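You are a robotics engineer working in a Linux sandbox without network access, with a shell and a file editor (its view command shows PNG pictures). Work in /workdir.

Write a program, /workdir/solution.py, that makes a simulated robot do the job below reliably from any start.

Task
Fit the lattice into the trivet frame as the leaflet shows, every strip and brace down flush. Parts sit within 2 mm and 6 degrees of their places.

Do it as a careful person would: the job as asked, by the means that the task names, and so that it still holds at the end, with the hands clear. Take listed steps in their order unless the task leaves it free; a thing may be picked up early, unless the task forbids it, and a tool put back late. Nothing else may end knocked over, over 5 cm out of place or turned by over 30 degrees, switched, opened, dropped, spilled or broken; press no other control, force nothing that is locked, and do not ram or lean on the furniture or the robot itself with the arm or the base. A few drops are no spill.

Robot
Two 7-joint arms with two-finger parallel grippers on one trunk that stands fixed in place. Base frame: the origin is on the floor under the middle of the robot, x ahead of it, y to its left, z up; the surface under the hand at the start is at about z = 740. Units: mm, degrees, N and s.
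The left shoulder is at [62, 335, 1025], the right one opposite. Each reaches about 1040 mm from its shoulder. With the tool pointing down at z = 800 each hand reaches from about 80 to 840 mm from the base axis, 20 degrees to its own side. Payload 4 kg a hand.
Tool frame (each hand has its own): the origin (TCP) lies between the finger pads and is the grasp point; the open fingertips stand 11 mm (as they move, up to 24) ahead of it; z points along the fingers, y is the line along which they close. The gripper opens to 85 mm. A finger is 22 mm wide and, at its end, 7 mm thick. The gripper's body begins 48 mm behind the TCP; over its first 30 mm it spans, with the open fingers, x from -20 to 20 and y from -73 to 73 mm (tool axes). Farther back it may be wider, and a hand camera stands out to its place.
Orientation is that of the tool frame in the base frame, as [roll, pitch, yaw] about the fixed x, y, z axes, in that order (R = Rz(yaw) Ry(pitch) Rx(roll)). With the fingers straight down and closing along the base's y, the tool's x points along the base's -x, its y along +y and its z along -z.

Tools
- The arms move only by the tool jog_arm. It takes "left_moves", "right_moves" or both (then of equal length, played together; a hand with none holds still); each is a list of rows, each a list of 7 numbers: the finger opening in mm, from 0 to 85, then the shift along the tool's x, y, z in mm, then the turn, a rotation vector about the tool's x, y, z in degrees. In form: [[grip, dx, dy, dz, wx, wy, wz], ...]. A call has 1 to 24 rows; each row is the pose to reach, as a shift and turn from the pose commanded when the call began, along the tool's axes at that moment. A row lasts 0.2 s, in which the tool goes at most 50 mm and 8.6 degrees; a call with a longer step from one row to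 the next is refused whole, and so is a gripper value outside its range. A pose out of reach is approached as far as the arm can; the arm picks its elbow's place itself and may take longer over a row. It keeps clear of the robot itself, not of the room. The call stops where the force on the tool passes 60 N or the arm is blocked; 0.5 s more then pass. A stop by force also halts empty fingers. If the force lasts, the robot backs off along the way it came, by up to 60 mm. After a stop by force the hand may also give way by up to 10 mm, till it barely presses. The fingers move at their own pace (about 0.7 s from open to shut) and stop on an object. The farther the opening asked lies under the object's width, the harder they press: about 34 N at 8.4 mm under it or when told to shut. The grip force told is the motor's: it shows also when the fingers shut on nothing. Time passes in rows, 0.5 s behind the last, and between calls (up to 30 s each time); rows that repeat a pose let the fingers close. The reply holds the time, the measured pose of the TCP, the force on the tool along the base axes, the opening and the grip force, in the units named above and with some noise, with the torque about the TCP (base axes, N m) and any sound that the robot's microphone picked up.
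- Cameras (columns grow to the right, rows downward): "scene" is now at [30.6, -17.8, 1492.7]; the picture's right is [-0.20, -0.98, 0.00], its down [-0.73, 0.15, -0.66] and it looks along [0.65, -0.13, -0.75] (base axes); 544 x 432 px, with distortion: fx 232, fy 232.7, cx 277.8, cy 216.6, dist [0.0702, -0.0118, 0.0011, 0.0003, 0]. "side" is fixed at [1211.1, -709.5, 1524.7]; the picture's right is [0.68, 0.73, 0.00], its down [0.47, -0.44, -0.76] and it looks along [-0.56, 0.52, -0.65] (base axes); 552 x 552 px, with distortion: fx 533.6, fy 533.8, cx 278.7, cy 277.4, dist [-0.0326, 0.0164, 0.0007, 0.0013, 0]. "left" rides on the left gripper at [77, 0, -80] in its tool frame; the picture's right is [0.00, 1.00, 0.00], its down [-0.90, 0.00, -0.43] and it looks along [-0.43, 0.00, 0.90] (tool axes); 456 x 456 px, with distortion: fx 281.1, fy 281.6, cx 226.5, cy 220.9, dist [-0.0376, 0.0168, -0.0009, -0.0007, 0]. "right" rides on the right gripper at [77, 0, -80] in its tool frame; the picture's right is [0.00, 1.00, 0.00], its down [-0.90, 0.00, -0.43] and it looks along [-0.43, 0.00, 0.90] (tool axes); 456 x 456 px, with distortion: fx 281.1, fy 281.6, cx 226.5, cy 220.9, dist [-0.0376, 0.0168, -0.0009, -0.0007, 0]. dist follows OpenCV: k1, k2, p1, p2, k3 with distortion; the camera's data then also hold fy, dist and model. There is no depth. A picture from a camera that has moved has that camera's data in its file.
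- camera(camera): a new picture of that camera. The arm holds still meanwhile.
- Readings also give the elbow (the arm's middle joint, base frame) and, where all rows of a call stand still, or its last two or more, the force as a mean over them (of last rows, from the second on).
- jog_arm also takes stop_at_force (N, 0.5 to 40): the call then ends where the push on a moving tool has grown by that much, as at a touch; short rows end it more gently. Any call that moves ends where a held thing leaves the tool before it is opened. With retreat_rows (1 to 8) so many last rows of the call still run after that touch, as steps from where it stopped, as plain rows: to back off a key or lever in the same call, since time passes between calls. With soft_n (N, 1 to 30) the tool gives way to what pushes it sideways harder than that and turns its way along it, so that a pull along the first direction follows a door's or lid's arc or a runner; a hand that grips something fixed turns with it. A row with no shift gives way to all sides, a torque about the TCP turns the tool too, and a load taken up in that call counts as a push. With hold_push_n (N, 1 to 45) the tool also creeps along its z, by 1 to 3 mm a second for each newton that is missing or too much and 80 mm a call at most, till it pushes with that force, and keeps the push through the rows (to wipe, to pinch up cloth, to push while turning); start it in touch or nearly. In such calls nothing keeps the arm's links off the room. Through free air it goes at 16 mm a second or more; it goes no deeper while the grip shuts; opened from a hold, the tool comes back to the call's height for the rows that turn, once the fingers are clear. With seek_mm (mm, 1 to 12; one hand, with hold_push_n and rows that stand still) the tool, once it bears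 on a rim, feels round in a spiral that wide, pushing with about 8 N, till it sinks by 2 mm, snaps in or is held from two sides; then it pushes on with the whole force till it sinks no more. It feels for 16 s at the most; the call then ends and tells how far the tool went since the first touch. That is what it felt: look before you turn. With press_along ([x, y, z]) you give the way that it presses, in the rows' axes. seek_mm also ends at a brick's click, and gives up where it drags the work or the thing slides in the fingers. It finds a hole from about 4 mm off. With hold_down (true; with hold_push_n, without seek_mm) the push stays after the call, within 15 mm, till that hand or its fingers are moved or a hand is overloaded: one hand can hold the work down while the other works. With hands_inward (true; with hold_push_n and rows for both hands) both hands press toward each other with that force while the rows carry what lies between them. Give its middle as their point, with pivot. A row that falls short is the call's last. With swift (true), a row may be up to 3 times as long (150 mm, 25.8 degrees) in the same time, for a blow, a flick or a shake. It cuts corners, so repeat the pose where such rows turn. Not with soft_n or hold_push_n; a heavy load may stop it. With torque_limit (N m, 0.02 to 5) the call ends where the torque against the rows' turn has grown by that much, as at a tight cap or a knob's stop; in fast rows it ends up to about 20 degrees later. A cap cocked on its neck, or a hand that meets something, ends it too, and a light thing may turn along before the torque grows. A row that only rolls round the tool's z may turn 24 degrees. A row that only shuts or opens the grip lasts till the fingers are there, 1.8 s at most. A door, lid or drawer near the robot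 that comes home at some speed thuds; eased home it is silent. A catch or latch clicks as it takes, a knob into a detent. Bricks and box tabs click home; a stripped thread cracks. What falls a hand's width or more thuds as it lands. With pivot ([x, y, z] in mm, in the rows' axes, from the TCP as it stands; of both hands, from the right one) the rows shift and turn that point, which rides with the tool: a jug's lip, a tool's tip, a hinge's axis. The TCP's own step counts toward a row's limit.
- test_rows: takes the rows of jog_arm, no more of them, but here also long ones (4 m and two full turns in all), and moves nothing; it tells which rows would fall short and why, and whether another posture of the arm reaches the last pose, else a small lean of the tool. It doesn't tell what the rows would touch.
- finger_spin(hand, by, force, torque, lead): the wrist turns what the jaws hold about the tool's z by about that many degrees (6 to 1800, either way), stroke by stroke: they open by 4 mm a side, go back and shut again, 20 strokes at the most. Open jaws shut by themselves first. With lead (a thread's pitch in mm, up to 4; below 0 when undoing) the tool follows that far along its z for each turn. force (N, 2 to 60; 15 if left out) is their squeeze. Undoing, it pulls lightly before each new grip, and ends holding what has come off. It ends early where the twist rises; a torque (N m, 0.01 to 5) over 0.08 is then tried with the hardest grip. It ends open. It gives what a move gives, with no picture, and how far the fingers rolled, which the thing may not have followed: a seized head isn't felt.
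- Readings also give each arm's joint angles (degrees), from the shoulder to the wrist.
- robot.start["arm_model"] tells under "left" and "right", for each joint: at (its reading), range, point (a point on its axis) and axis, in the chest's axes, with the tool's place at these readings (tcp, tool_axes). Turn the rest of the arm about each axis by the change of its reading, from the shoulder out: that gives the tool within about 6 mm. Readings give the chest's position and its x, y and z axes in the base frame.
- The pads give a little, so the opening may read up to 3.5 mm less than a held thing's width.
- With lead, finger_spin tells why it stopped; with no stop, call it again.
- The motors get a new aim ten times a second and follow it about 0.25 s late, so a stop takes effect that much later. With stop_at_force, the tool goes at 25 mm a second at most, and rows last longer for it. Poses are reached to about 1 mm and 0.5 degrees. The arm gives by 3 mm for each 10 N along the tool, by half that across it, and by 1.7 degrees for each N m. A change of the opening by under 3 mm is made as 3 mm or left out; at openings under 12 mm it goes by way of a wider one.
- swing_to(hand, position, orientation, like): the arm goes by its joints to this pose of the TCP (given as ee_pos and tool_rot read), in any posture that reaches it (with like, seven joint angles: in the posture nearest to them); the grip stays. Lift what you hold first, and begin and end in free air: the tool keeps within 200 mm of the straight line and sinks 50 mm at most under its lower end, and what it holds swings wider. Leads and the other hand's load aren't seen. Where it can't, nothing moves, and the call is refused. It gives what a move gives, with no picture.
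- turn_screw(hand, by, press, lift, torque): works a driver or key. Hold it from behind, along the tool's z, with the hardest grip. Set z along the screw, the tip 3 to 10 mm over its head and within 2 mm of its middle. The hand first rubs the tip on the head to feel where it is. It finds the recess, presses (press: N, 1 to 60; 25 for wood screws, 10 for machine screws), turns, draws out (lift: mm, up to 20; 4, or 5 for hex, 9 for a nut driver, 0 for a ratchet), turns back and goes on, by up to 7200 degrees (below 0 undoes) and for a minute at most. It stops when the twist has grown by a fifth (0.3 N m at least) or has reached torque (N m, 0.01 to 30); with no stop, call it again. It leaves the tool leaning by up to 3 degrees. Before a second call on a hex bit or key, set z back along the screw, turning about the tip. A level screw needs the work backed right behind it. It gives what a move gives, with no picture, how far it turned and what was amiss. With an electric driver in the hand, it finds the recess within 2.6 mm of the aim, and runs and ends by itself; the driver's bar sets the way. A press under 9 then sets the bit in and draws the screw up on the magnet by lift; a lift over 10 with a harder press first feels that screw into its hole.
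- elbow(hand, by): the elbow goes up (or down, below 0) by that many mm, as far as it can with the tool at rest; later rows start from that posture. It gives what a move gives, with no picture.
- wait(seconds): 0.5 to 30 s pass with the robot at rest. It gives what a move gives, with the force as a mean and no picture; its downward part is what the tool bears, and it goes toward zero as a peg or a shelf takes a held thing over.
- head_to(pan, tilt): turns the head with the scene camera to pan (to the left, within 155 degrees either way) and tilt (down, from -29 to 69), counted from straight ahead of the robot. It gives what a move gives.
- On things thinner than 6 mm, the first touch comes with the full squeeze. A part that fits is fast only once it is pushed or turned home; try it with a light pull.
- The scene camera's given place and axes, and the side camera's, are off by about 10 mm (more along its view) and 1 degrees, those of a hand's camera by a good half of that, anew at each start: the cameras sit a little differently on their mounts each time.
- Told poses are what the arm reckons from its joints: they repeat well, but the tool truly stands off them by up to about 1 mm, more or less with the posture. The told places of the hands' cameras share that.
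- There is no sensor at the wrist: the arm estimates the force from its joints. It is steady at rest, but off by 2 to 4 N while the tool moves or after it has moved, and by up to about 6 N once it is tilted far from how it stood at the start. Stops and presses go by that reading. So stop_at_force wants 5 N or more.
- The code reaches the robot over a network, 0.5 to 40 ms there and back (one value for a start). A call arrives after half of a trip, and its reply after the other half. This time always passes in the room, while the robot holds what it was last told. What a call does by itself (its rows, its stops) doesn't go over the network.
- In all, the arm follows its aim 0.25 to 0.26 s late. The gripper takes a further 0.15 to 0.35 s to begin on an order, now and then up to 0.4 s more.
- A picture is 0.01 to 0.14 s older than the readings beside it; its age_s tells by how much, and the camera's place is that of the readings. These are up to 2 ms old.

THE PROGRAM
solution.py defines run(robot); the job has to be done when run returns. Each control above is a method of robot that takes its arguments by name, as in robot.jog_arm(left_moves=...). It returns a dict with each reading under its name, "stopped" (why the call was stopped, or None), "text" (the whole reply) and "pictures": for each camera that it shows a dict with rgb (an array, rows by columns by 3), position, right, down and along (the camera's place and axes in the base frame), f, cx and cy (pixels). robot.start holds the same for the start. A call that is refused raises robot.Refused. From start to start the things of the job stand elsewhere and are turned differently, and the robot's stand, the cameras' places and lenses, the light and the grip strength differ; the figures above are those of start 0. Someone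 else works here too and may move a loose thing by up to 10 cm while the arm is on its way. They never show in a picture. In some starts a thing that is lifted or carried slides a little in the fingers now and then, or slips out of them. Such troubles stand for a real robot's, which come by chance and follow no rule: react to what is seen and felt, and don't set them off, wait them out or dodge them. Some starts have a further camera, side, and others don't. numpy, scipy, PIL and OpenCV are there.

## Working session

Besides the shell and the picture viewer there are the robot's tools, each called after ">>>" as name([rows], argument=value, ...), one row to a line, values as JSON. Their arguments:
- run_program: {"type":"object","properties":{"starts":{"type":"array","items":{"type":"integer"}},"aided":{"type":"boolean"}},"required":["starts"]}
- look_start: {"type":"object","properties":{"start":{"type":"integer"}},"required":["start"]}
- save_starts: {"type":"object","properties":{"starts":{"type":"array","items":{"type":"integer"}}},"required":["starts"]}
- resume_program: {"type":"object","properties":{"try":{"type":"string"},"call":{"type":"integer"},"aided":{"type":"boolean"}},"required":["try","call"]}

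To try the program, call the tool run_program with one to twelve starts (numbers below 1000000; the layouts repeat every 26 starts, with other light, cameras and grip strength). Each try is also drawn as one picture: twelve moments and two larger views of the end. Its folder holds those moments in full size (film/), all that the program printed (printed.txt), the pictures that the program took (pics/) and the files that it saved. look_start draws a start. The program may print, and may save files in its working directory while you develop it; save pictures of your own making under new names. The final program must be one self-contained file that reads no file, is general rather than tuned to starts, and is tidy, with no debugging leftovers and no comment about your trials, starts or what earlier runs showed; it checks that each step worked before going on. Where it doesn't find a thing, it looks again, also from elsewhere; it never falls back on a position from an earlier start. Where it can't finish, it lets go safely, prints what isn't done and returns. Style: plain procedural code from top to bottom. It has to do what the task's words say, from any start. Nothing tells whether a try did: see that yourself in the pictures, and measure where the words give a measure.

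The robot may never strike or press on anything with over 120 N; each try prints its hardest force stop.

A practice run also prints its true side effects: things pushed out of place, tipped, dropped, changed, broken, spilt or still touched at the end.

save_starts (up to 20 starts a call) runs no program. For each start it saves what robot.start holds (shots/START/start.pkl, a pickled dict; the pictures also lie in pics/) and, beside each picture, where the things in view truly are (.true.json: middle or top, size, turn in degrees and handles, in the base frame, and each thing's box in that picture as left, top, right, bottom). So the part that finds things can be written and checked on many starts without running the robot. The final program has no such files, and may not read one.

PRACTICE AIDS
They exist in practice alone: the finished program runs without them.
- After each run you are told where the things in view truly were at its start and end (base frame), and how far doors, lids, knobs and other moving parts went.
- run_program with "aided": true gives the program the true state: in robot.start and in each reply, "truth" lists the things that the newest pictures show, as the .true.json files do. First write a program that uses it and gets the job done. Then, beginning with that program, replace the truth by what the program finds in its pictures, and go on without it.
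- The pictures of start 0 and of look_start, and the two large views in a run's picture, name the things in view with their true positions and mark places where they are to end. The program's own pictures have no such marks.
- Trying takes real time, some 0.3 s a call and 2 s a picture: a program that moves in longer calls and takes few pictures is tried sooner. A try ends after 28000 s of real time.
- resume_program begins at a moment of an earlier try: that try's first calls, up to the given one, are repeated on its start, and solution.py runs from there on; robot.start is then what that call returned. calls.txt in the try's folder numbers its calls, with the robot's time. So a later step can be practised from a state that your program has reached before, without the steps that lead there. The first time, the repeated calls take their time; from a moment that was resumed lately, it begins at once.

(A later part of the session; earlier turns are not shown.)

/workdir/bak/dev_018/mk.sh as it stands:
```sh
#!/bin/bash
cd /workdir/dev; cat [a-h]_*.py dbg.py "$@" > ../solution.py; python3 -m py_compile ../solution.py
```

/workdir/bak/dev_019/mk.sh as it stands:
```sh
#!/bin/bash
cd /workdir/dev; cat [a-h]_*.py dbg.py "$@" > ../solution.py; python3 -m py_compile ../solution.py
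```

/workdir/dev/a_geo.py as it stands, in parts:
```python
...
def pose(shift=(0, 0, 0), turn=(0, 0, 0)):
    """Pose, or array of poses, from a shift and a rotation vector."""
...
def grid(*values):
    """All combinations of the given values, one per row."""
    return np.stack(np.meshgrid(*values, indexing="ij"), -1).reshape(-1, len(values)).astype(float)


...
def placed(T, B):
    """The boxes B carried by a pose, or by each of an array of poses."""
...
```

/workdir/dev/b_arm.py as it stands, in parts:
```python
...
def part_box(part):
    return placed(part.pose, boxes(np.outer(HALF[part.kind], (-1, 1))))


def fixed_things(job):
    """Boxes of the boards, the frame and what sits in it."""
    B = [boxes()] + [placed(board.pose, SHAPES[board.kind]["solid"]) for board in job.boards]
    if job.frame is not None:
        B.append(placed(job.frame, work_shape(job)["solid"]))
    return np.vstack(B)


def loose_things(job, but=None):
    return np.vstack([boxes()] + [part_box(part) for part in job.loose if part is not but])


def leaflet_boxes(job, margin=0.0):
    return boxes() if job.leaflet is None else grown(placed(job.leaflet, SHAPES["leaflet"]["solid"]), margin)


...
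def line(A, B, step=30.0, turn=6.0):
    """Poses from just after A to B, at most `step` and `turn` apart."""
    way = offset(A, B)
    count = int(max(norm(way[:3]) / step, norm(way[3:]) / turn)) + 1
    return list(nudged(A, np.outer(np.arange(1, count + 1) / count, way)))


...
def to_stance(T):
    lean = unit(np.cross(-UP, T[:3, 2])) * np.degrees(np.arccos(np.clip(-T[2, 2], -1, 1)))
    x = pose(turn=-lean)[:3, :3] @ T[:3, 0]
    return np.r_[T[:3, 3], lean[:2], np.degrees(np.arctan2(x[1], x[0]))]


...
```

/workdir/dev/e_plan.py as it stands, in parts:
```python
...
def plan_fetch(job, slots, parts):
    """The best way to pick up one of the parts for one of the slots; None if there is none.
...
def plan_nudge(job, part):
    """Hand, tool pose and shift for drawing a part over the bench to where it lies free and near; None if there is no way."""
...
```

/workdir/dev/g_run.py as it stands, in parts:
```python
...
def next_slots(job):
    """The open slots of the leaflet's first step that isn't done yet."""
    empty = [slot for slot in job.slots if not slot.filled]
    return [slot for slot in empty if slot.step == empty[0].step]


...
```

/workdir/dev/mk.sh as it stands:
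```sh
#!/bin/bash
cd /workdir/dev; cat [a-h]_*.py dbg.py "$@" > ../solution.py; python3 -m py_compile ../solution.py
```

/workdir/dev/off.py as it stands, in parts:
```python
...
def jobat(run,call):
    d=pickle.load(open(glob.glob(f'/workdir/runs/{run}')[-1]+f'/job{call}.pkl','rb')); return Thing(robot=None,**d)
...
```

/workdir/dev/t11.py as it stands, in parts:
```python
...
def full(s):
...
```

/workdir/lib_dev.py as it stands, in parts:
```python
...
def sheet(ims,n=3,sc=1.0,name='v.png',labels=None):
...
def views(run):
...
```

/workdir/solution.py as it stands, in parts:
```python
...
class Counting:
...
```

```bash
cd /workdir; cat dev/c_vis.py
```

```text
# ---------------------------------------------------------------- pictures and edge fitting

def told_pose(picture):
    axes = np.stack([picture["right"], picture["down"], picture["along"]], 1)
    return pose(picture["position"], Rotation.from_matrix(axes).as_rotvec(degrees=True))


def look(job, hand):
    """A new picture from a hand's camera, with all that is needed to measure in it."""
    picture = job.robot.camera(camera=hand)["pictures"][hand]
    other = OTHER[hand]
    tool = told_pose(picture) @ inv(job.eye[hand])
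    return Thing(hand=hand, picture=picture, tool=tool, told=told_pose(picture),
                 image=cv2.GaussianBlur(picture["rgb"].astype(np.float32), (0, 0), 0.7),
                 fingers=placed(tool, finger_boxes(job.read[hand + "_grip_width"])),
                 other_arm=placed(tool_pose(job, other), hand_boxes(job.read[other + "_grip_width"])))


def camera_pose(job, view):
    return view.told @ job.mount[view.hand]


def pixels(view, Q):
    """Pixels of points that are given in the camera's axes."""
    p = view.picture
    depth = np.maximum(Q[..., 2], 1e-3)
    x, y = Q[..., 0] / depth, Q[..., 1] / depth
    k1, k2, p1, p2, k3 = (float(k) for k in p["dist"])
    r = np.minimum(x * x + y * y, 2.0)
    stretch = 1 + r * (k1 + r * (k2 + r * k3))
    return np.stack([p["cx"] + p["f"] * (x * stretch + 2 * p1 * x * y + p2 * (r + 2 * x * x)),
                     p["cy"] + p["fy"] * (y * stretch + 2 * p2 * x * y + p1 * (r + 2 * y * y))], -1)


def in_sight(job, view, points, blockers=None, border=3, hands=True):
    """Pixels of base-frame points, and which of the points the view shows."""
    camera = camera_pose(job, view)
    at = pixels(view, apply(inv(camera), points))
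    shown = ((at > border) & (at < np.array(view.image.shape[1::-1]) - 1 - border)).all(-1)
    B = [grown(view.fingers, job.mount_doubt), grown(view.other_arm, job.mount_doubt + 1)] if hands else [boxes()]
    B.append(leaflet_boxes(job))
    if blockers is not None:
        B.append(blockers)
    shown[shown] = ~hidden(camera[:3, 3], points[shown], np.vstack(B))
    return at, shown


def sample(image, at):
    """The image's values at an array of pixels."""
    flat = at.reshape(-1, 2).astype(np.float32)
    padded = np.resize(flat, (len(flat) // 512 + 1, 512, 2))
    values = cv2.remap(image, padded, None, cv2.INTER_LINEAR, borderMode=cv2.BORDER_REPLICATE)
    return values.reshape((-1,) + image.shape[2:])[:len(flat)].reshape(at.shape[:-1] + image.shape[2:])


def seen_edges(job, view, shape, T, blockers=None):
    """The edge samples of a shape at T that the view shows as clean steps."""
    edges = shape["edges"]
    camera = camera_pose(job, view)
    sight = apply(inv(T), camera[:3, 3]) - edges[:, :3]
    distance = norm(sight, axis=1)
    facing = np.stack([dot(sight, edges[:, 6:9]), dot(sight, edges[:, 9:12])], 1) / distance[:, None]
    width = facing * edges[:, 12:14] * view.picture["f"] / distance[:, None]
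    clean = (width.max(1) > 2.0) & (norm(np.cross(sight, edges[:, 3:6]), axis=1) > 0.25 * distance)
    edges, width = edges[clean], width[clean]
    B = placed(T, grown(shape["solid"], -0.2))
    points = apply(T, edges[:, :3])
    shown = in_sight(job, view, points, B if blockers is None else np.vstack([B, blockers]))[1]
    edges, width = edges[shown], width[shown].min(1)
    outward = edges[:, 6:9] + edges[:, 9:12]
    return Thing(view=view, eye=inv(camera), points=edges[:, :3] - EASED * outward, along=edges[:, 3:6],
                 outward=outward, outline=width < 1.5, weight=np.where((width > 0.3) & (width < 3.0), 0.25, 1.0))


def edge_geometry(seen, T):
    """Pixels and outward normals of seen edge samples, and their shifts per unit of pose change and of swelling."""
    M = seen.eye @ T
    at = pixels(seen.view, apply(M, seen.points))
    shifts = np.stack([pixels(seen.view, apply(M, seen.points + 0.1 * axis)) - at for axis in np.eye(3)], -1) * 10
    tangent = unit((shifts @ seen.along[..., None])[..., 0])
    normal = tangent[:, ::-1] * (1, -1)
    normal *= np.where(dot(normal, (shifts @ seen.outward[..., None])[..., 0]) < 0, -1, 1)[:, None]
    per_mm = (normal[:, None] @ shifts)[:, 0]
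    return at, normal, np.c_[per_mm, np.radians(np.cross(seen.points, per_mm)), dot(per_mm, seen.outward)]


def across(image, at, normal, steps):
    """The image along each normal, averaged a little along the edge."""
    middle = at[:, None] + normal[:, None] * steps[:, None]
    tangent = normal[:, None, ::-1] * (1, -1)
    return sum(sample(image, middle + k * tangent) for k in (-1, 0, 1)) / 3


def step_strength(profile, span):
    """How much of an edge there is, from 0 to 1, between samples that lie `span` apart."""
    logs = np.log(profile[..., :3] + 25)
    change = norm(logs[:, span:] - logs[:, :-span], axis=-1)
    return change / (change + 0.15)


def search_pose(job, views, shape, T, spread, blockers=None):
    """The pose near T, within about `spread`, at which the shape's edges best meet the pictures'."""
    spread = np.array(spread, float)
    gains, slopes = [], []
    steps = np.arange(-30.0, 31.0)
    for view in views:
        seen = seen_edges(job, view, shape, T, blockers)
        if len(seen.points) > 5:
            some = np.linspace(0, len(seen.points) - 1, min(len(seen.points), 900 // len(views))).astype(int)
            at, normal, slope = (values[some] for values in edge_geometry(seen, T))
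            gains.append(step_strength(across(view.image, at, normal, np.r_[-31, steps, 31]), 2))
            slopes.append(slope[:, :6])
    if not gains:
        return T
    gain, slope = np.vstack(gains), np.vstack(slopes)
    gain[:, [0, -1]] = 0.2
    rows = np.arange(len(gain)) * len(steps)
    middle, scatter = np.zeros(6), np.diag(spread ** 2)
    for _ in range(8):
        tries = job.random.multivariate_normal(middle, scatter, 400)
        blur = max(0.3, 0.25 * np.std((tries - middle) @ slope.T))
        smooth = cv2.GaussianBlur(gain, (2 * int(3 * blur) + 3, 1), blur).ravel()
        index = np.clip(tries @ slope.T + 30.5, 0, 60).astype(int)
        scores = smooth[index + rows].mean(1) - 0.002 * ((tries / spread) ** 2).sum(1)
        best = tries[np.argsort(-scores)[:25]]
        middle, scatter = best.mean(0), 1.3 * np.cov(best.T) + 0.05 * scatter
    return nudged(T, middle)


def edge_offsets(seen, T, reach):
    """How far, in pixels, the picture's edge lies from each sample; with its contrast and the pose's slopes."""
    at, normal, slope = edge_geometry(seen, T)
    steps = np.arange(-reach - 1, reach + 1.1, 0.5)
    profile = across(seen.view.image, at, normal, steps)
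    change = norm(profile[:, 2:] - profile[:, :-2], axis=-1)
    before, here, after, steps = change[:, :-2], change[:, 1:-1], change[:, 2:], steps[2:-2]
    peaks = np.where((here >= before) & (here > after), here, 0) * np.exp(-0.5 * (steps / reach) ** 2)
    pick = np.arange(len(at)), peaks.argmax(1)
    fraction = 0.25 * (before - after)[pick] / np.minimum((before - 2 * here + after)[pick], -1e-6)
    contrast = np.where(peaks[pick] > 0, here[pick], 0)
    return steps[pick[1]] + np.clip(fraction, -0.5, 0.5), contrast, slope


def fit_pose(job, views, shape, T, doubt, blockers=None, about=None, reaches=(3, 2, 1.5, 1.5)):
    """Fits a shape's edges to the views, from T on. `doubt` tells how far off `about` (or T) may be."""
    about = T if about is None else about
    prior = 1 / np.r_[doubt, 0.15] ** 2
    seens = [seen_edges(job, view, shape, T, blockers) for view in views]
    seens = [seen for seen in seens if len(seen.points) > 5]
    if not seens:
        return Thing(pose=T, support=0.0, count=0, firmness=np.diag(prior[:6]))
    trust = np.concatenate([seen.weight for seen in seens])
    for reach in reaches:
        miss, contrast, slope = (np.concatenate(c) for c in zip(*[edge_offsets(seen, T, reach) for seen in seens]))
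        drift, step = np.r_[offset(about, T), 0], np.zeros(7)
        for _ in range(4):
            left = miss - slope @ step
            weight = trust * contrast ** 2 / (contrast ** 2 + 60) / (1 + (3 * left / reach) ** 2) ** 2
            firmness = slope.T @ (weight[:, None] * slope) + np.diag(prior)
            step = np.linalg.solve(firmness, slope.T @ (weight * miss) - prior * drift)
        T = nudged(T, step[:6])
    good = (np.abs(miss - slope @ step) < 0.8) & (contrast > 5)
    return Thing(pose=T, support=np.average(good, weights=trust), count=len(good), firmness=inv(inv(firmness)[:6, :6]))


# ---------------------------------------------------------------- finding the large things

AREA = np.array([[330.0, -660.0], [960.0, 660.0]])


def tint(view, weights):
    """A mix of the logarithms of red, green and blue, for each pixel."""
    return np.log(view.image + 20) @ np.array(weights, np.float32)


def area_points(cell, height):
    x, y = (np.arange(low, high, cell) for low, high in AREA.T)
    return grid(x, y, [height]), (len(x), len(y))


def top_view(job, views, images, height, cell):
    """Mean of the views' images on a level plane over the work area, and where any of them shows it."""
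    points, size = area_points(cell, height)
    total, count = np.zeros(len(points), np.float32), np.zeros(len(points), np.float32)
    for view, image in zip(views, images):
        at, shown = in_sight(job, view, points)
        total[shown] += sample(image, at[shown])
        count += shown
    return (total / np.maximum(count, 1)).reshape(size), (count > 0).astype(np.float32).reshape(size)


def find_rectangle(job, values, shown, cell, half, band, turns):
    """Level pose at which a rim of width `band` round a rectangle stands out most in a top view."""
    size = int((norm(half) + 20) / cell)
    around = grid(*[np.arange(-size, size + 1) * cell] * 2, [0])
    best = (-np.inf, None)
    for turn in turns:
        local = apply(pose(turn=(0, 0, -turn)), around)[:, :2].reshape(2 * size + 1, -1, 2)
        beyond = np.abs(local) - half
        depth = -beyond.max(-1)
        rim = (depth > 0) & (depth < band)
        beside = (depth > -14) & (depth < band + 14) & ~rim
        score = 0
        for side in (beyond[..., 0] > beyond[..., 1], beyond[..., 0] <= beyond[..., 1]):
            means, cover = [], 1
            for region in (rim & side, beside & side):
                kernel = region.astype(np.float32) / region.sum()
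                share = cv2.filter2D(shown, -1, kernel, borderType=cv2.BORDER_CONSTANT)
                means.append(cv2.filter2D(values, -1, kernel, borderType=cv2.BORDER_CONSTANT) / (share + 1e-3))
                cover = np.minimum(cover, share)
            score = score + np.sqrt(np.maximum((means[0] - means[1]) * np.clip(2.5 * cover - 0.75, 0, 1), 0)) / 2
        if score.max() ** 2 > best[0]:
            cells = np.array(np.unravel_index(score.argmax(), score.shape))
            best = (score.max() ** 2, pose(np.r_[AREA[0] + cell * cells, job.bench], (0, 0, turn)))
    return best


def find_frame(job, views, least=0.7):
    """Pose of the frame, but for quarter turns, from its reddish rim; None if it isn't in the views."""
    redness = [np.clip(tint(view, (1, -1, 0)), -0.1, 0.45) for view in views]
    fits = []
    for height in job.mount_doubt * np.array([0.0, -1.4, 1.4]):
        values, shown = top_view(job, views, redness, job.bench + RIM + height, 4.0)
        score, T = find_rectangle(job, values, shown, 4.0, (103, 103), 14, np.arange(-45, 45, 4))
        if score > 0.06:
            doubt = 0.5 + job.mount_doubt / 2
            T = search_pose(job, views, SHAPES["frame"], raised(T, height), (3, 3, doubt, 0.4, 0.4, 1.5))
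            fits.append(fit_pose(job, views, SHAPES["frame"], T, (9, 9, 2 * doubt, 2, 2, 4)))
            if fits[-1].support > 0.95 or job.mount_doubt == 0:
                break
    return max([fit for fit in fits if fit.support > least and fit.count > 200], key=lambda fit: fit.support, default=None)


def solve_mounts(job, views, fits):
    """The cameras' true places on the hands, the frame's pose and each view's misfit, from fits of the frame in single views."""
    seen = [inv(camera_pose(job, view)) @ fit.pose for view, fit in zip(views, fits)]
    arm_doubt = np.diag(np.array([0.4, 0.4, 0.4, 0.06, 0.06, 0.06]) ** 2)
    weights = [np.linalg.cholesky(inv(inv(fit.firmness) + arm_doubt)).T for fit in fits]
    level = pose(np.r_[fits[0].pose[:2, 3], BENCH], (0, 0, heading(fits[0].pose)))

    def unpack(x):
        return {"left": nudged(np.eye(4), x[:6]), "right": nudged(np.eye(4), x[6:12])}, nudged(level, x[12:])

    def misses(x):
        mount, frame = unpack(x)
        rows = [x[:12] / np.tile((10, 10, 15, 1.5, 1.5, 1.5), 2), x[14:17] / (0.5, 0.05, 0.05)]
        for view, M, weight in zip(views, seen, weights):
            miss = offset(frame, view.told @ mount[view.hand] @ M)
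            rows.append(weight @ miss)
        return np.concatenate(rows)

    solved = least_squares(misses, np.zeros(18), loss="soft_l1", f_scale=2.0)
    return *unpack(solved.x), np.abs(solved.fun[15:]).reshape(-1, 6).max(1)


def heading(T):
    return np.degrees(np.arctan2(T[1, 0], T[0, 0]))


def find_leaflet(job, views):
    """Pose of the leaflet, which stands facing the frame, from the dark pictures on its sheet."""
    spots = np.array([(-150, 194, 34, 1.0), (-49, 193, 34, 0.45), (52, 193, 34, 0.45), (153, 193, 34, 0.45),
                      (-148, 58, 34, 0.4), (-21, 72, 54, 1.0), (131, 66, 58, 1.0)])
    sheet = grid(np.arange(-198, 199, 18), np.arange(12, 240, 18), [0])
    inside = spots[:, 2] - norm(sheet[:, None, :2] - spots[:, :2], axis=-1)
    ink = (np.clip(0.5 + inside / 16, 0, 1) * spots[:, 3]).max(1)
    sheet = apply(LEAFLET_FACE, sheet)
    darkness = [cv2.GaussianBlur(-tint(view, (0, 1, 0)), (0, 0), 3.0) for view in views]
    masks = [open_pixels(job, view, boxes()) for view in views]

    def stands(rows):
        turn = pose(job.frame[:3, 3], rows[:, 2:] * UP)
        return turn @ pose(np.c_[-rows[:, 0], rows[:, 1], np.zeros(len(rows))])

    def likeness(rows, some):
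        T = stands(rows).astype(np.float32)
        points = sheet[some].astype(np.float32) @ T[:, :3, :3].transpose(0, 2, 1) + T[:, None, :3, 3]
        total, count = np.zeros((2,) + points.shape[:2], np.float32)
        for view, dark, free in zip(views, darkness, masks):
            eye = inv(camera_pose(job, view)).astype(np.float32)
            at = pixels(view, points @ eye[:3, :3].T + eye[:3, 3])
            shown = sample(free, at) > 0.99
            total += shown * sample(dark, at)
            count += shown
        weight = np.minimum(count, 2)
        share = weight / (weight.sum(1, keepdims=True) + 1e-3)
        a, b = (v - dot(v, share)[:, None] for v in (total / np.maximum(count, 1), ink[some]))
        match = dot(a * b, share) / np.sqrt((dot(a * a, share) + 0.02) * (dot(b * b, share) + 0.01))
        return match * np.sqrt(np.minimum((count > 0).mean(1) / 0.5, 1))

    rows = grid(np.arange(110, 460, 16), np.arange(-250, 251, 20), np.arange(0, 360, 6))
    scores = np.concatenate([likeness(some, slice(0, None, 3)) for some in np.array_split(rows, 12)])
    for scale in (1.0, 0.5, 0.25):
        rows = np.repeat(rows[np.argsort(-scores)[:20]], 60, 0)
        rows += job.random.normal(0, scale * np.array([8, 14, 3]), rows.shape)
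        scores = likeness(rows, slice(None))
    log("leaflet", round(scores.max(), 2), stands(rows)[scores.argmax(), :2, 3], round(heading(stands(rows)[scores.argmax()])))
    return stands(rows)[scores.argmax()] if scores.max() > 0.55 else None


def open_pixels(job, view, blockers, step=4):
    """1 where the picture shows the room, 0 on its border and where it shows fingers or one of the boxes."""
    height, width = view.image.shape[:2]
    p, camera = view.picture, camera_pose(job, view)
    at = grid(np.arange(0, height, step), np.arange(0, width, step))[:, ::-1] + (step - 1) / 2
    rays = np.c_[np.zeros((len(at), 2)), np.ones(len(at))]
    for _ in range(3):
        rays[:, :2] += (at - pixels(view, rays)) / p["f"]
    B = np.vstack([grown(view.fingers, job.mount_doubt + 1), blockers])
    free = ~hidden(camera[:3, 3], apply(camera, 900 * rays), B)
    free = cv2.resize(free.reshape(len(range(0, height, step)), -1).astype(np.float32), (width, height))
    free[[0, -1]] = free[:, [0, -1]] = 0
    return free
```

```bash
cd /workdir; cat dev/c_vis2.py
```

```text
def square_frame(job, views):
    """Turns the frame's own axes so that x runs between the deep notches, which take the bearers."""
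    marks = grid([89.0], (PITCH * np.array([-1, 0, 1])[:, None] + (-8, 0, 8)).ravel(), [14.0])
    depth = [[], []]
    for quarter in range(4):
        T = job.frame @ pose(turn=90 * quarter * UP)
        for view in views:
            at, shown = in_sight(job, view, apply(T, marks))
            facing = unit(apply(inv(T), view.told[:3, 3]) - marks)[:, 0] < -0.35
            light = sample(tint(view, (1, 0, 0)), at).reshape(3, 3)
            depth[quarter % 2] += list((light @ (0.5, -1, 0.5))[(shown & facing).reshape(3, 3).all(1)])
    log("notches", [(len(d), round(float(np.median(d)), 3)) for d in depth])
    if np.median(depth[1]) > np.median(depth[0]):
        job.frame = job.frame @ pose(turn=90 * UP)


def find_boards(job, views):
    """The blue-grey boards on which the parts come, as far as the views show them."""
    blueness = [job.white[view.hand][0] - tint(view, WARMTH) for view in views]
    values, shown = top_view(job, views, [np.clip(blue, -0.03, 0.15) * (blue < 0.42) for blue in blueness], job.bench + 11, 4.0)
    spots = area_points(4.0, job.bench)[0]
    boards = []
    for kind in ("brace board", "strip board"):
        half = SHAPES[kind]["half"]
        fits, left = [], values.copy()
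        for _ in range(3):
            T = find_rectangle(job, left, shown, 4.0, half, 200, np.arange(0, 180, 5))[1]
            left[(np.abs(apply(inv(T), spots)[:, :2]) < half).all(1).reshape(left.shape)] = 0
            near = nearest_views(job, views, T[:3, 3], 5)
            for turn in (0, 90):
                found = search_pose(job, near, SHAPES[kind], T @ pose(turn=(0, 0, turn)), (6, 6, 0.3, 0.1, 0.1, 2))
                fits.append(fit_pose(job, near, SHAPES[kind], found, (5, 5, 0.3, 0.03, 0.03, 3)))
        best = max(fits, key=lambda fit: fit.support * (fit.count > 300))
        log(kind, [round(float(f.support), 2) for f in fits], best.pose[:3, 3], heading(best.pose))
        if best.support > 0.45:
            boards.append(Thing(kind=kind, pose=pose(np.r_[best.pose[:2, 3], job.bench], (0, 0, heading(best.pose)))))
    return boards


# ---------------------------------------------------------------- finding the parts

WARMTH, REDNESS = (1, 0, -1), (1, -1, 0)
CELL = 2.5
LEVELS = np.arange(2.0, 47, 4)


def learn_white(job, views):
    """Notes the bench's own warmth and redness as each camera sees them."""
    for hand in HANDS:
        colours = np.vstack([view.image[::4, ::4].reshape(-1, 3) for view in views if view.hand == hand])
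        bright = np.log(colours[colours[:, 1] >= np.percentile(colours[:, 1], 75)] + 20)
        job.white[hand] = np.median(bright @ np.transpose([WARMTH, REDNESS]), 0)


def nearest_views(job, views, point, count):
    """The views, `count` at most, that show a point from nearest."""
    around = point + grid([-25, 0, 25], [-25, 0, 25], [0])
    worth = [in_sight(job, view, around)[1].mean() / norm(view.told[:3, 3] - point) for view in views]
    return [views[i] for i in np.argsort(worth)[::-1][:count] if worth[i] > 0]


def wood_maps(job, views):
    """Maps, for strips and for braces, of how much unknown wood the views agree on over each spot of the bench."""
    spots, size = area_points(CELL, job.bench)
    total = np.zeros((len(LEVELS), len(spots), 3), np.float32)
    work = placed(job.frame, work_shape(job)["solid"][1:])
    known = np.vstack([grown(work, 1.2), grown(loose_things(job), 1.2), leaflet_boxes(job, 3)])
    for view in views:
        warm, red = (tint(view, mix) - white for mix, white in zip((WARMTH, REDNESS), job.white[view.hand]))
        cherry = np.clip((red - 0.2) / 0.1, 0, 1)
        free = open_pixels(job, view, np.vstack([known, view.other_arm]), 2) > 0.9
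        warm = cv2.GaussianBlur(np.maximum(warm, 0), (0, 0), 1.0)
        pale = np.clip((cv2.morphologyEx(warm, cv2.MORPH_TOPHAT, np.ones((35, 35))) - 0.02) / 0.07, 0, 1)
        image = np.float32(np.dstack([pale * (1 - cherry), cherry, free]) * free[..., None])
        eye = inv(camera_pose(job, view))
        near = np.nonzero(in_sight(job, view, spots + 20 * UP, border=-30, hands=False)[1])[0]
        for level, height in enumerate(LEVELS if len(near) else ()):
            total[level, near] += sample(image, pixels(view, apply(eye, spots[near] + height * UP)))
    agreed = np.clip((total[..., :2] / np.maximum(total[..., 2:], 1.5) - 0.45) / 0.45, 0, 1)
    return agreed.reshape(len(LEVELS), *size, 2).transpose(3, 0, 1, 2)


def best_bar(wood, half):
    """Score, middle and heading of the bar of that half length that stands out most in a map."""
    size = int((half + 14) / CELL)
    around = grid(*[np.arange(-size, size + 1) * CELL] * 2, [0])
    best = (-np.inf, None, None)
    for turn in np.arange(0, 180, 180 / half):
        along, aside = np.abs(apply(pose(turn=(0, 0, -turn)), around)[:, :2]).T
        core = np.exp(-0.5 * (aside / 2.5) ** 2)
        inside, beyond, beside = core * (along < half), core * (along > half + 4) * (along < half + 14), (np.abs(aside - 15) < 2.5) * (along < half)
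        kernel = inside / inside.sum() - 0.3 * beyond / beyond.sum() - 0.4 * beside / beside.sum()
        score = cv2.filter2D(wood, -1, np.float32(kernel.reshape(2 * size + 1, -1)), borderType=cv2.BORDER_CONSTANT)
        if score.max() > best[0]:
            best = (score.max(), AREA[0] + CELL * np.array(np.unravel_index(score.argmax(), score.shape)), turn)
    return best


def evidence(fit):
    return fit.count * (fit.support - 0.6)


def settle(job, views, kind, T, spread, blockers):
    """Searches for a part near T and fits it."""
    T = search_pose(job, views, SHAPES[kind], T, spread, blockers)
    fit = fit_pose(job, views, SHAPES[kind], T, (5, 5, 5, 8, 5, 5), blockers)
    fit.kind = kind
    return fit


def identify(job, views, kinds, middle, turn, heights):
    """The best fit of a part of one of the kinds that lies about there, whichever side is up, level or aslant."""
    blockers = np.vstack([grown(fixed_things(job), -0.3), loose_things(job)])
    views = nearest_views(job, views, np.r_[middle, job.bench + 15], 4 if "brace" in kinds else 5)
    half, fits = HALF[kinds[0]][0], []
    swing = np.degrees(3 / half)
    for rises in ((0,), (-9, 9), (-18, 18)):
        fits += [settle(job, views, kinds[0], pose(np.r_[middle, job.bench + height], (0, 0, turn))
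                        @ pose(turn=(0, np.degrees(np.arcsin(rise / half)), 0)) @ pose(turn=(roll, 0, 0)),
                        (3, 3, 3, 12, 1.3 * swing, 1.3 * swing), blockers)
                 for height, roll, rise in grid(heights, (0, 45, 90, 135), rises) if height > abs(rise)]
        fits = sorted(fits, key=evidence)[-2:]
        fits += [settle(job, views, kind, fit.pose @ pose(turn=(roll, 0, 0)), (3, 0.7, 0.7, 4, swing / 2, swing / 3), blockers)
                 for fit in fits for kind in kinds for roll in ((0,) if kind == "brace" else (0, 180))]
        if max(fits, key=evidence).support > 0.8:
            break
    return max(fits, key=evidence)


def rested(job, views, fit, blockers):
    """The fit laid level on the surface under it, if the views bear that out."""
    up = fit.pose[2, :3]
    axis = np.abs(up).argmax()
    levels = job.bench + HALF[fit.kind][axis] + np.array([0, 11, 16.5, RIM])
    level = levels[np.abs(levels - fit.pose[2, 3]).argmin()]
    if axis == 0 or abs(up[axis]) < 0.96 or abs(up[0]) * HALF[fit.kind][0] > 2 or abs(level - fit.pose[2, 3]) > 2.5:
        return fit
    roll = 90 * np.round(np.degrees(np.arctan2(up[1], up[2])) / 90)
    T = pose(np.r_[fit.pose[:2, 3], level], (0, 0, heading(fit.pose))) @ pose(turn=(roll, 0, 0))
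    doubt = np.array([3, 3, 3, 0.01, 0.01, 0.01])
    doubt[[axis, axis + 3]] = 0.01, 3
    laid = fit_pose(job, views, SHAPES[fit.kind], T, doubt, blockers)
    laid.kind = fit.kind
    return laid if laid.support > fit.support - 0.08 else fit


def strip_kind(job, views, fit, blockers):
    """Tells a cross strip from an upturned bearer, and the other way round, by the step at its ends."""
    def ends(kind, T):
        edges = SHAPES[kind]["edges"]
        shape = dict(SHAPES[kind], edges=edges[np.abs(edges[:, 0]) > 87])
        found = [edge_offsets(seen, T, 1.5) for seen in (seen_edges(job, view, shape, T, blockers) for view in views) if len(seen.points)]
        return sum((np.minimum(contrast / 25, 1) * (np.abs(miss) < 0.9) - 0.4).sum() for miss, contrast, _ in found)

    other = Thing(**vars(fit))
    other.kind, other.pose = "cross" if fit.kind == "bearer" else "bearer", fit.pose @ pose(turn=(180, 0, 0))
    log("   ends", [(f.kind, round(f.pose[2, 2]), round(float(ends(f.kind, f.pose)), 1)) for f in (fit, other)])
    return max((fit, other), key=lambda f: ends(f.kind, f.pose) + 2 * f.pose[2, 2])


def missing(job, kind):
    """How many parts of a kind are neither in place, nor in a hand, nor known to lie somewhere."""
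    known = job.loose + [part for part in job.held.values() if part]
    return sum(slot.kind == kind and not slot.filled for slot in job.slots) - sum(part.kind == kind for part in known)


def lacking(job):
    return sum(missing(job, kind) for kind in HALF) > 0


def find_parts(job, views):
    """Adds the parts that the views show, and that aren't known yet, to the loose ones."""
    spots, size = area_points(CELL, job.bench)
    for kinds, wood in zip((("cross", "bearer"), ("brace",)), wood_maps(job, views)):
        half = HALF[kinds[0]][0]
        for _ in range(14):
            if sum(missing(job, kind) for kind in kinds) <= 0:
                break
            score, middle, turn = best_bar(np.minimum(wood.sum(0), 2.5) / 2.5, half)
            if score < 0.2:
                break
            along, aside = np.abs(apply(inv(pose(np.r_[middle, 0], (0, 0, turn))), spots)[:, :2]).T.reshape(2, *size)
            profile = wood[:, (along < half) & (aside < 6)].mean(1)
            height = np.average(LEVELS, weights=profile ** 2 + 1e-9)
            fit = identify(job, views, kinds, middle, turn, [h for h in (5, 12, 20, 28, 35) if abs(h - height) < 12])
            apart = clearance(grown(part_box(fit), -2)[None], loose_things(job))[0] > 0
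            log('  cand', round(score, 2), middle, round(turn), round(height), fit.kind, round(fit.support, 2), fit.count, fit.pose[:3, 3], apart)
            wood[:, (along < half + 3) & (aside < 5)] = 0
            if fit.support > 0.72 and fit.count > 60 and apart:
                job.loose.append(Thing(kind=fit.kind, pose=fit.pose, checked=False, views=nearest_views(job, views, fit.pose[:3, 3], 3)))
                along, aside = np.abs(apply(inv(pose(fit.pose[:3, 3], (0, 0, heading(fit.pose)))), spots)[:, :2]).T.reshape(2, *size)
                wood[:, (along < half + 5) & (aside < 6 + 7 * abs(fit.pose[2, 1]))] = 0
```

```bash
cd /workdir; export OMP_NUM_THREADS=1 OPENBLAS_NUM_THREADS=1; cat >> dev/off.py <<'E'
def topmap(job,extra=(),sc=0.9,title=None):
    im=np.full((int(660*sc),int(1320*sc),3),255,np.uint8)
    def px(P): return np.c_[(660-P[:,1])*sc,(960-P[:,0])*sc].astype(np.int32)
    def B(bs,col):
        for b in bs:
            c=b[3]+(grid((-1,1),(-1,1),(-1,1))*b[4])@b[:3]
            cv2.polylines(im,[cv2.convexHull(px(c))],True,col,1)
    for x in range(400,960,100): cv2.line(im,(0,int((960-x)*sc)),(im.shape[1],int((960-x)*sc)),(230,230,230)); cv2.putText(im,str(x),(0,int((960-x)*sc)),0,.4,(0,0,0))
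    for y in range(-600,660,100): cv2.line(im,(int((660-y)*sc),0),(int((660-y)*sc),im.shape[0]),(230,230,230)); cv2.putText(im,str(y),(int((660-y)*sc),10),0,.4,(0,0,0))
    B(leaflet_boxes(job),(150,150,150)); B(fixed_things(job),(0,0,200)); B(loose_things(job),(200,0,0))
    for e in extra: B(e,(0,160,0))
    return im
E
cat > dev/t16.py <<'E'
exec(open('/workdir/dev/off.py').read()); exec(open('/workdir/dev/mock.py').read())
ims=[]
for run,call in (('019_start2',762),('019_start4',812)):
    job=jobat(run,call); job.misses=[]; t=time.time()
    slots=next_slots(job); p=plan_fetch(job,slots,job.loose); print(p and (p.cost,p.hand,to_stance(p.part.pose@p.pose)), time.time()-t)
    h,T,mv=plan_nudge(job,job.loose[0]); print(h,to_stance(T),mv,time.time()-t)
    ims.append(topmap(job,[placed(pose(mv),part_box(job.loose[0]))]))
sheet(ims,1)
E
python3 dev/t16.py
```

```text
(np.float64(56.9301774712016), 'left', array([788.93, 151.16, 766.97, -12.94,  -5.33, 112.39])) 0.4889059066772461
left [786.56 167.11 771.56   8.   -13.86  30.  ] [30. 90.  0.] 0.5627319812774658
None 0.19523954391479492
right [762.34 -53.88 771.22  -8.   -13.86 150.  ] [  0. -75.   0.] 0.2675907611846924
```

View /workdir/v.png

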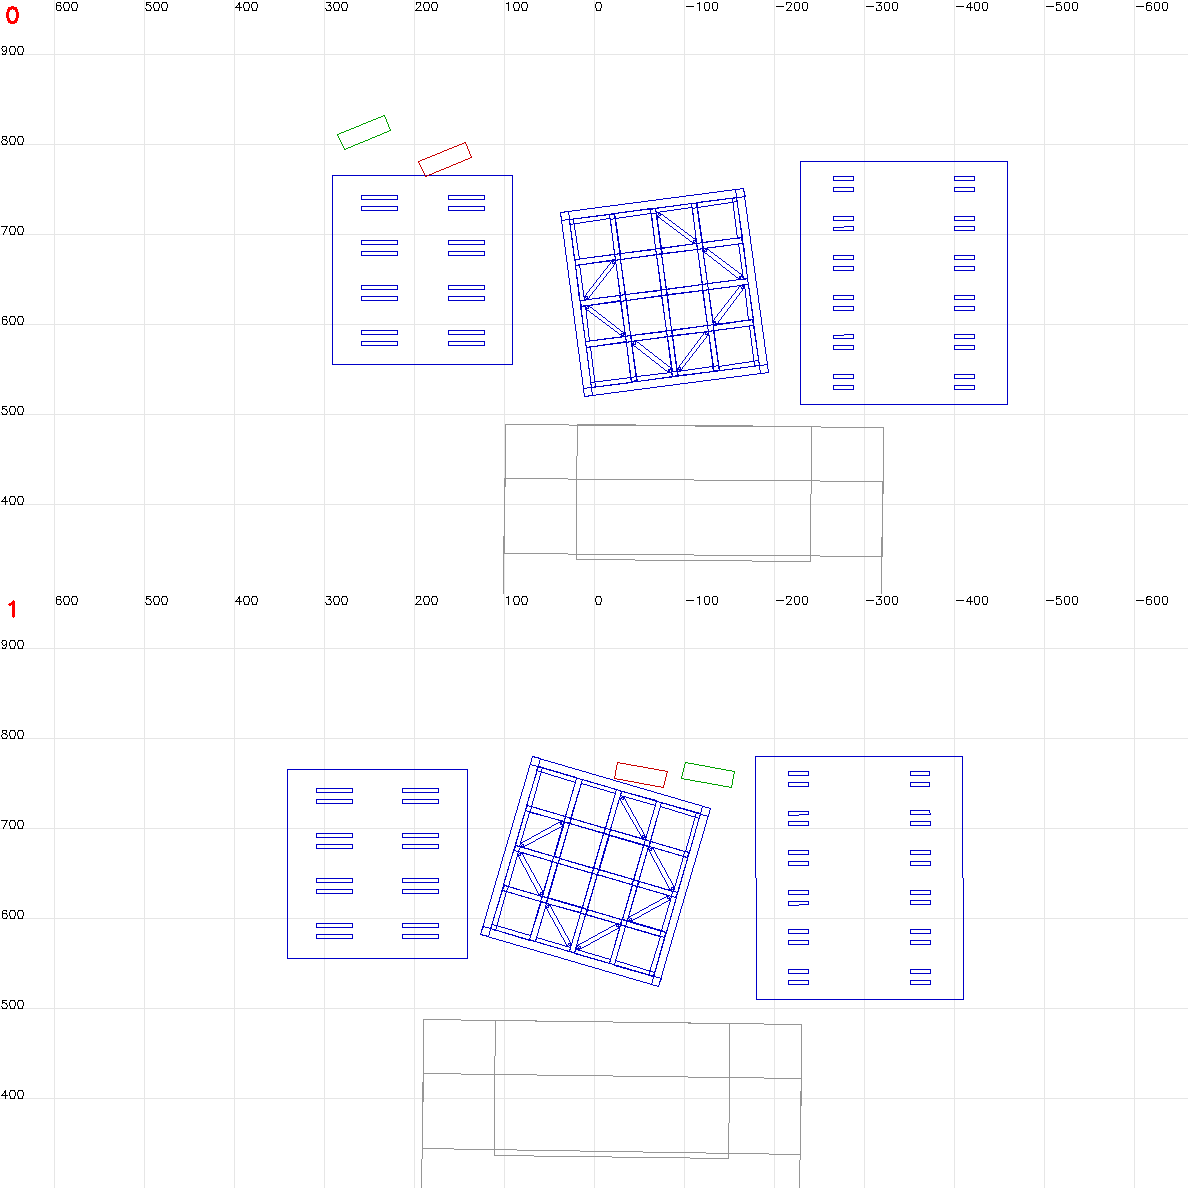

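```bash
cd /workdir; cat > dev/res.sh <<'E'
#!/bin/bash
# usage: res.sh RUN CALL  -> solution.py that resumes from the saved job
cd /workdir
python3 - "$1" "$2" <<'P'
import sys,base64,zlib
run,call=sys.argv[1],int(sys.argv[2])
b=base64.b64encode(zlib.compress(open(f'/workdir/runs/{run}/job{call}.pkl','rb').read())).decode()
open('/workdir/dev/xr.py','w').write(f'''
import base64,zlib
def new_job(robot):
    job = Thing(robot=Counting(robot), **pickle.loads(zlib.decompress(base64.b64decode("{b}")))); _CALLS[0] = {call}
    fresh = dict(misses=[], reviews=0, flush=False)
    for k, v in fresh.items():
        if not hasattr(job, k): setattr(job, k, v)
    return job
''')
P
bash dev/mk.sh xr.py $3
E
bash dev/res.sh 019_start4 812; ls -la solution.py; grep -n "call 812" -A6 runs/019_start4/log.txt | head -20; sed -n 810,816p runs/019_start4/calls.txt | cut -c1-150
```

```text
-rw-r--r-- 1 agent agent 108709 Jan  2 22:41 solution.py
268:-- call 812 t 1194.4 cpu 77 MB 266
269-TROUBLE no brace was found that a hand can take
270:-- call 812 t 1194.4 cpu 77 MB 266
271-  frame 166 0.91 [ 0.04  0.1  -0.32 -0.02  0.01 -0.  ]
272--- call 815 t 1198.0 cpu 77 MB 266
273-brace board [0.83, 0.29, 0.38, 0.39, 0.15, 0.16] [660.33 240.82 739.89] 89.96131852591002
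274-strip board [0.87, 0.27, 0.37, 0.19, 0.09, 0.18] [ 644.9  -294.85  739.81] 90.09194527350138
275-  cand 0.89 [755.  -52.5] 77 11 brace 0.91 399 [759.14 -51.89 743.24] True
276-inspect brace [759.34 -51.87 742.5 ] 78.9 [0. 1. 0.] 0.92 191
810 1190.6 s camera
811 1194.4 s jog_arm
812 1194.4 s camera
813 1196.1 s jog_arm
814 1198.0 s jog_arm
815 1198.0 s camera
816 1200.4 s jog_arm
```

>>> resume_program(try="019_start4", call=812)

```text
start 4: the program ran to its end; ended at 1538 s after 235 calls; force stops 0; side effects: none; picture: runs/020_start4/film.png
truly, at the start (base frame, mm): trivet frame middle [746.0, -3.0, 754.0], turned 163.0 degrees; bearer strip middle [755.0, -295.0, 760.0], turned 90.0 degrees; cross strip middle [623.0, -295.0, 760.0], turned 90.0 degrees; bearer strip middle [711.0, -295.0, 760.0], turned 90.0 degrees; cross strip middle [599.0, -360.0, 760.0], turned -93.0 degrees; bearer strip middle [667.0, -295.0, 760.0], turned 90.0 degrees; cross strip middle [535.0, -295.0, 760.0], turned 90.0 degrees; cherry brace middle [735.0, 192.0, 760.0], turned 90.0 degrees; cherry brace middle [682.0, 238.0, 760.0], turned 101.0 degrees; cherry brace middle [778.0, 234.0, 742.0], turned -90.0 degrees; cherry brace middle [552.0, 131.0, 749.0], turned 102.0 degrees; cherry brace middle [611.0, 304.0, 760.0], turned 82.0 degrees; cherry brace middle [690.0, 321.0, 760.0], turned -35.0 degrees; cherry brace middle [606.0, 208.0, 760.0], turned -65.0 degrees; cherry brace middle [699.0, 144.0, 760.0], turned -174.0 degrees; trivet leaflet middle [390.0, -15.0, 873.0], turned 89.0 degrees
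truly, at the end (base frame, mm): trivet frame middle [747.0, 1.0, 754.0], turned 164.0 degrees; bearer strip middle [759.0, 45.0, 759.0], turned 164.0 degrees; cross strip middle [791.0, -11.0, 759.0], turned -106.0 degrees; bearer strip middle [747.0, 1.0, 759.0], turned -16.0 degrees; cross strip middle [702.0, 13.0, 759.0], turned 74.0 degrees; bearer strip middle [734.0, -43.0, 759.0], turned -16.0 degrees; cross strip middle [747.0, 1.0, 759.0], turned -106.0 degrees; cherry brace middle [787.0, 61.0, 759.0], turned 119.0 degrees; cherry brace middle [686.0, 41.0, 759.0], turned 29.0 degrees; cherry brace middle [819.0, 5.0, 759.0], turned 119.0 degrees; cherry brace middle [807.0, -40.0, 759.0], turned -150.0 degrees; cherry brace middle [743.0, 74.0, 759.0], turned 30.0 degrees; cherry brace middle [674.0, -3.0, 759.0], turned -61.0 degrees; cherry brace middle [706.0, -59.0, 759.0], turned -61.0 degrees; cherry brace middle [750.0, -72.0, 759.0], turned -150.0 degrees; blue cloth middle [377.0, 408.0, 759.0], its own corners [[423.0, 361.0, 741.0], [466.0, 432.0, 759.0], [284.0, 451.0, 741.0], [287.0, 307.0, 741.0]], 27% lying open
Done: all strips and braces sit flush in the frame.
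```

```bash
cd /workdir; cut -c1-210 runs/020_start4/log.txt
```

```text
-- call 812 t 1194.4 cpu 1 MB 96
brace board [0.76, 0.37, 0.34, 0.37, 0.15, 0.16] [660.25 240.74 740.  ] 89.95574596127192
strip board [0.83, 0.19, 0.29, 0.16, 0.1, 0.22] [ 644.91 -294.88  739.81] 90.06724082507809
  cand 0.92 [757.5 -52.5] 77 12 brace 0.93 412 [759.01 -51.89 743.73] True
inspect brace [758.91 -52.05 742.5 ] 78.9 [-0.  1.  0.] 0.91 24
-- call 863 t 1261.2 cpu 12 MB 259
NUDGE brace [758.91 -52.05 742.5 ] right [  0. -75.   0.] [762.3  -54.01 771.22  -8.   -13.86 150.  ]
  last look 25 0.95 45 [ 0.03 -0.01  0.23  0.    0.03  0.  ]
  bearing -0.516540419844091 F=[-1.7, 0.5, 6.3] w=0.0 ff=21.1
  drawn -0.6165404198441138 F=[0.1, 3.1, 5.3] w=0.0 ff=21.0 [ 0.07  1.44 -2.5  -0.43  0.1  -0.1 ]
-- call 877 t 1280.0 cpu 12 MB 259
  cand 0.78 [ 760.  -122.5] 84 10 brace 0.93 500 [ 758.98 -121.24  743.07] True
inspect brace [ 758.97 -121.2   742.5 ] 78.8 [-0.  1.  0.] 0.49 30
brace board [0.75, 0.34, 0.31, 0.34, 0.14, 0.13] [660.16 240.53 739.77] 89.94515472869371
strip board [0.78, 0.2, 0.27, 0.17, 0.11, 0.1] [ 644.99 -294.86  739.8 ] 90.03133325504251
  cand 0.88 [ 842.5 -145. ] 90 14 brace 0.98 362 [ 845.34 -143.03  743.52] True
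inspect brace [ 845.38 -143.08  743.33] 86.2 [-0.02  1.    0.06] 0.99 59
-- call 947 t 1368.8 cpu 25 MB 289
NUDGE brace [ 845.38 -143.08  743.33] right [-75.  30.   0.] [ 845.54 -142.91  772.35   16.97  -16.97   45.  ]
  last look 60 0.87 134 [ 0.05 -0.06 -0.06  0.    0.36  0.01]
  bearing -1.3865777081147144 F=[0.2, -1.5, 4.5] w=0.0 ff=20.3
  drawn -1.2865777081146916 F=[2.9, -2.0, 3.6] w=0.0 ff=20.8 [ 2.2   1.66 -3.09 -0.12  0.4  -0.18]
-- call 963 t 1389.0 cpu 26 MB 289
  cand 0.35 [ 777.5 -115. ] 90 11 brace 0.93 531 [ 776.42 -114.38  743.32] True
inspect brace [ 776.43 -114.51  742.5 ] 86.5 [-0.  1.  0.] 0.94 65
-- call 973 t 1399.7 cpu 27 MB 289
PICK brace [ 776.43 -114.51  742.5 ] right 31.7 18.0 [ -21.88   24.14    0.    -14.71  119.84 -119.84] 12.0
  last look 66 1.0 110 [ 0.55  0.01 -0.    0.01 -0.03 -0.04]
  closed 17.9 18.0 F=[0.5, -1.5, 1.5] w=17.9 ff=30.7
-- call 980 t 1414.5 cpu 28 MB 289
HAND OVER right [580.49 137.23 891.11] [-0.2   0.43 -0.88] [  15.54    0.     26.18   -0.   -174.     -0.  ] 13.8
  held [67] 0.9 77 [-0.26  0.5  -0.06 -0.05 -0.03 -0.06]
  held [68] 0.79 40 [-0.51 -0.16 -0.07  0.    0.    0.41]
  closed 5.1 5.0 F=[0.9, -0.3, 0.3] w=5.1 ff=28.4
-- call 989 t 1429.8 cpu 28 MB 289
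INSERT brace left [69. 23.]
  work 0.84 621 [-0.01  0.22  0.15 -0.05  0.   -0.02]
  held [69] 0.9 44 [-0.41 -0.87  0.09  0.01 -0.63  0.02]
  work 0.85 500 [-0.1   0.03  0.37 -0.05 -0.   -0.01]
  held [70] 0.82 44 [ 0.01  0.03  0.08  0.04 -0.07 -0.05]
  trace 21:-0.3 20:-0.3 19:-0.5 18:-0.6 17:0.1 16:0.4 15:0.9 14:1.3 w0.0 13:0.6 11:0.0 10:0.0
  seated [71, 72] 10.0 10.0 0.9 [0.19 0.34]
-- call 1014 t 1463.1 cpu 29 MB 289
  frame 73 0.93 [ 0.12 -0.3  -0.35 -0.01  0.02  0.03]
FLUSH 8 0.92[-0.1  0. ] 0.92[-0.2  0.2] 0.95[ 0.3 -0.1] 0.92[-0.  -0.1] 0.85[ 0.1 -0.1] 0.89[-0.2 -0. ] 0.88[0.1 0.1] 0.90[0.  0.2] 0.84[0.3 0.3] 0.90[0.2 0.3] 0.92[-0.1  0.6] 0.95[0.3 0.1] 0.98[-0.3  0.2] 0.92
-- call 1035 t 1512.2 cpu 33 MB 289
  frame 82 0.91 [-0.32  0.1  -0.33 -0.01  0.02 -0.01]
DRAG [651.45  -1.79 740.  ] [751.57  -1.97 740.  ] right 1.9378656829720682 [-96.   -69.    40.38]
  closed 14.1 14 F=[1.1, 0.4, 1.0] w=14.1 ff=30.8
  dragged F=[-6.6, 0.8, 2.5] w=14.1 ff=30.6 [ 0.38 -4.59  0.38  0.4  -0.4  -0.54]
  frame 84 0.92 [-5.83  1.47 -0.25 -0.01  0.01  0.69]
-- call 1046 t 1533.1 cpu 34 MB 289
```

View /workdir/runs/020_start4/film.png

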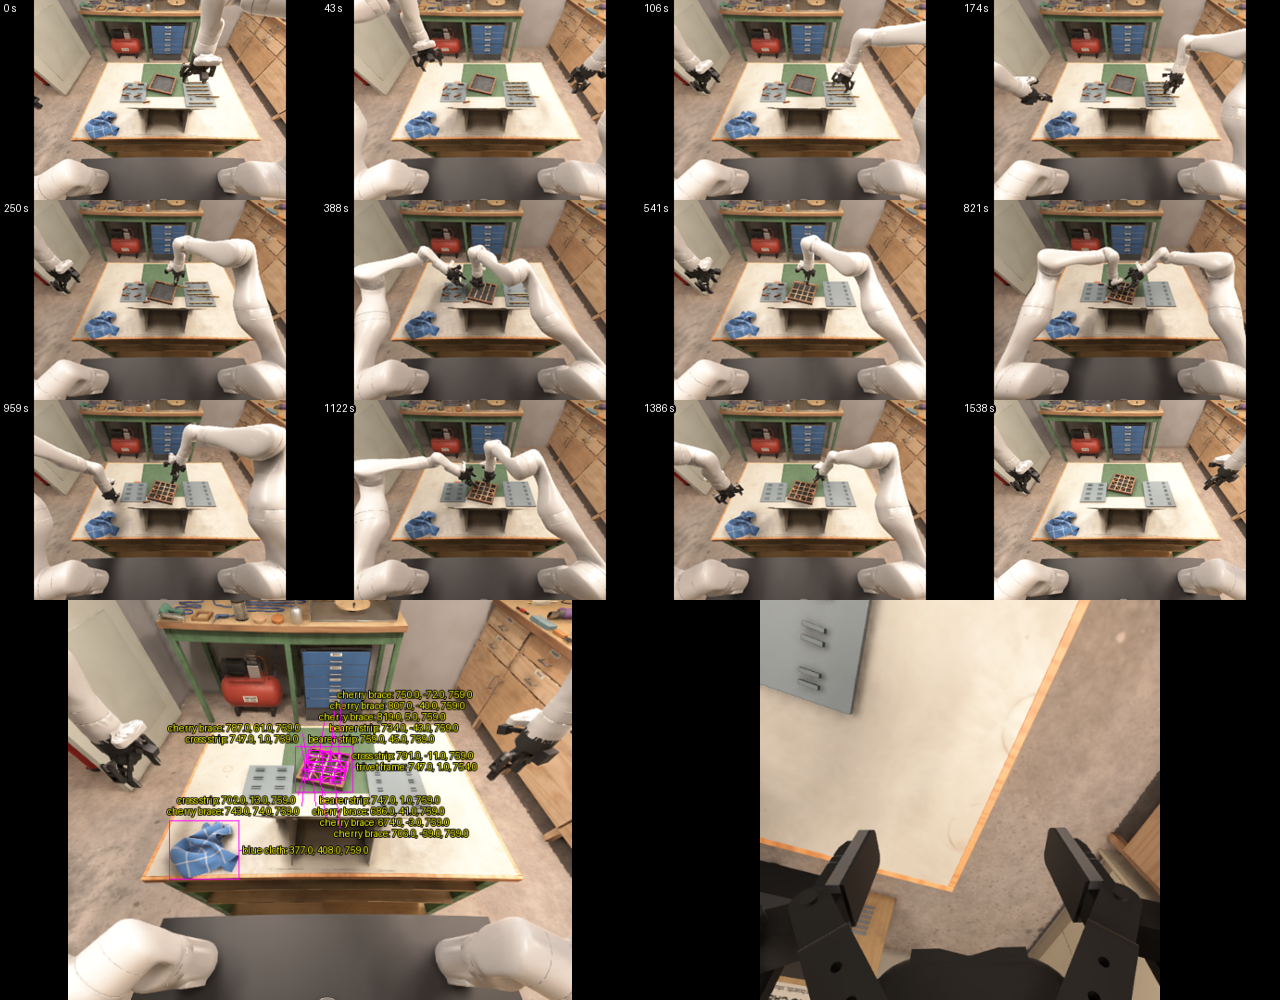

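```bash
cd /workdir; export OMP_NUM_THREADS=1; python3 - <<'E'
import lib_dev as L
V=L.views('020_start4')
L.sheet([V[i]['rgb'] for i in (26,27,28,29,30,59)],3,0.9,labels=[f"{i} {V[i]['state']['clock']}" for i in (26,27,28,29,30,59)])
for i in range(25,33): print(i,V[i]['state']['clock'],V[i]['state']['right_ee_pos'],V[i]['tag'])
E
```

```text
25 1263.4 [747.8, -46.0, 828.8] last_look<nudge
26 1284.0 [737.4, -106.5, 886.1] look_at<search_near
27 1285.6 [662.9, -149.0, 886.6] look_at<search_near
28 1287.1 [705.6, -222.0, 885.5] look_at<search_near
29 1288.7 [779.5, -180.1, 886.4] look_at<search_near
30 1292.6 [771.2, -168.0, 807.5] look_at<inspect
31 1294.8 [684.2, -61.4, 881.8] look_at<search_near
32 1297.1 [628.2, -266.3, 881.0] look_at<search_near
```

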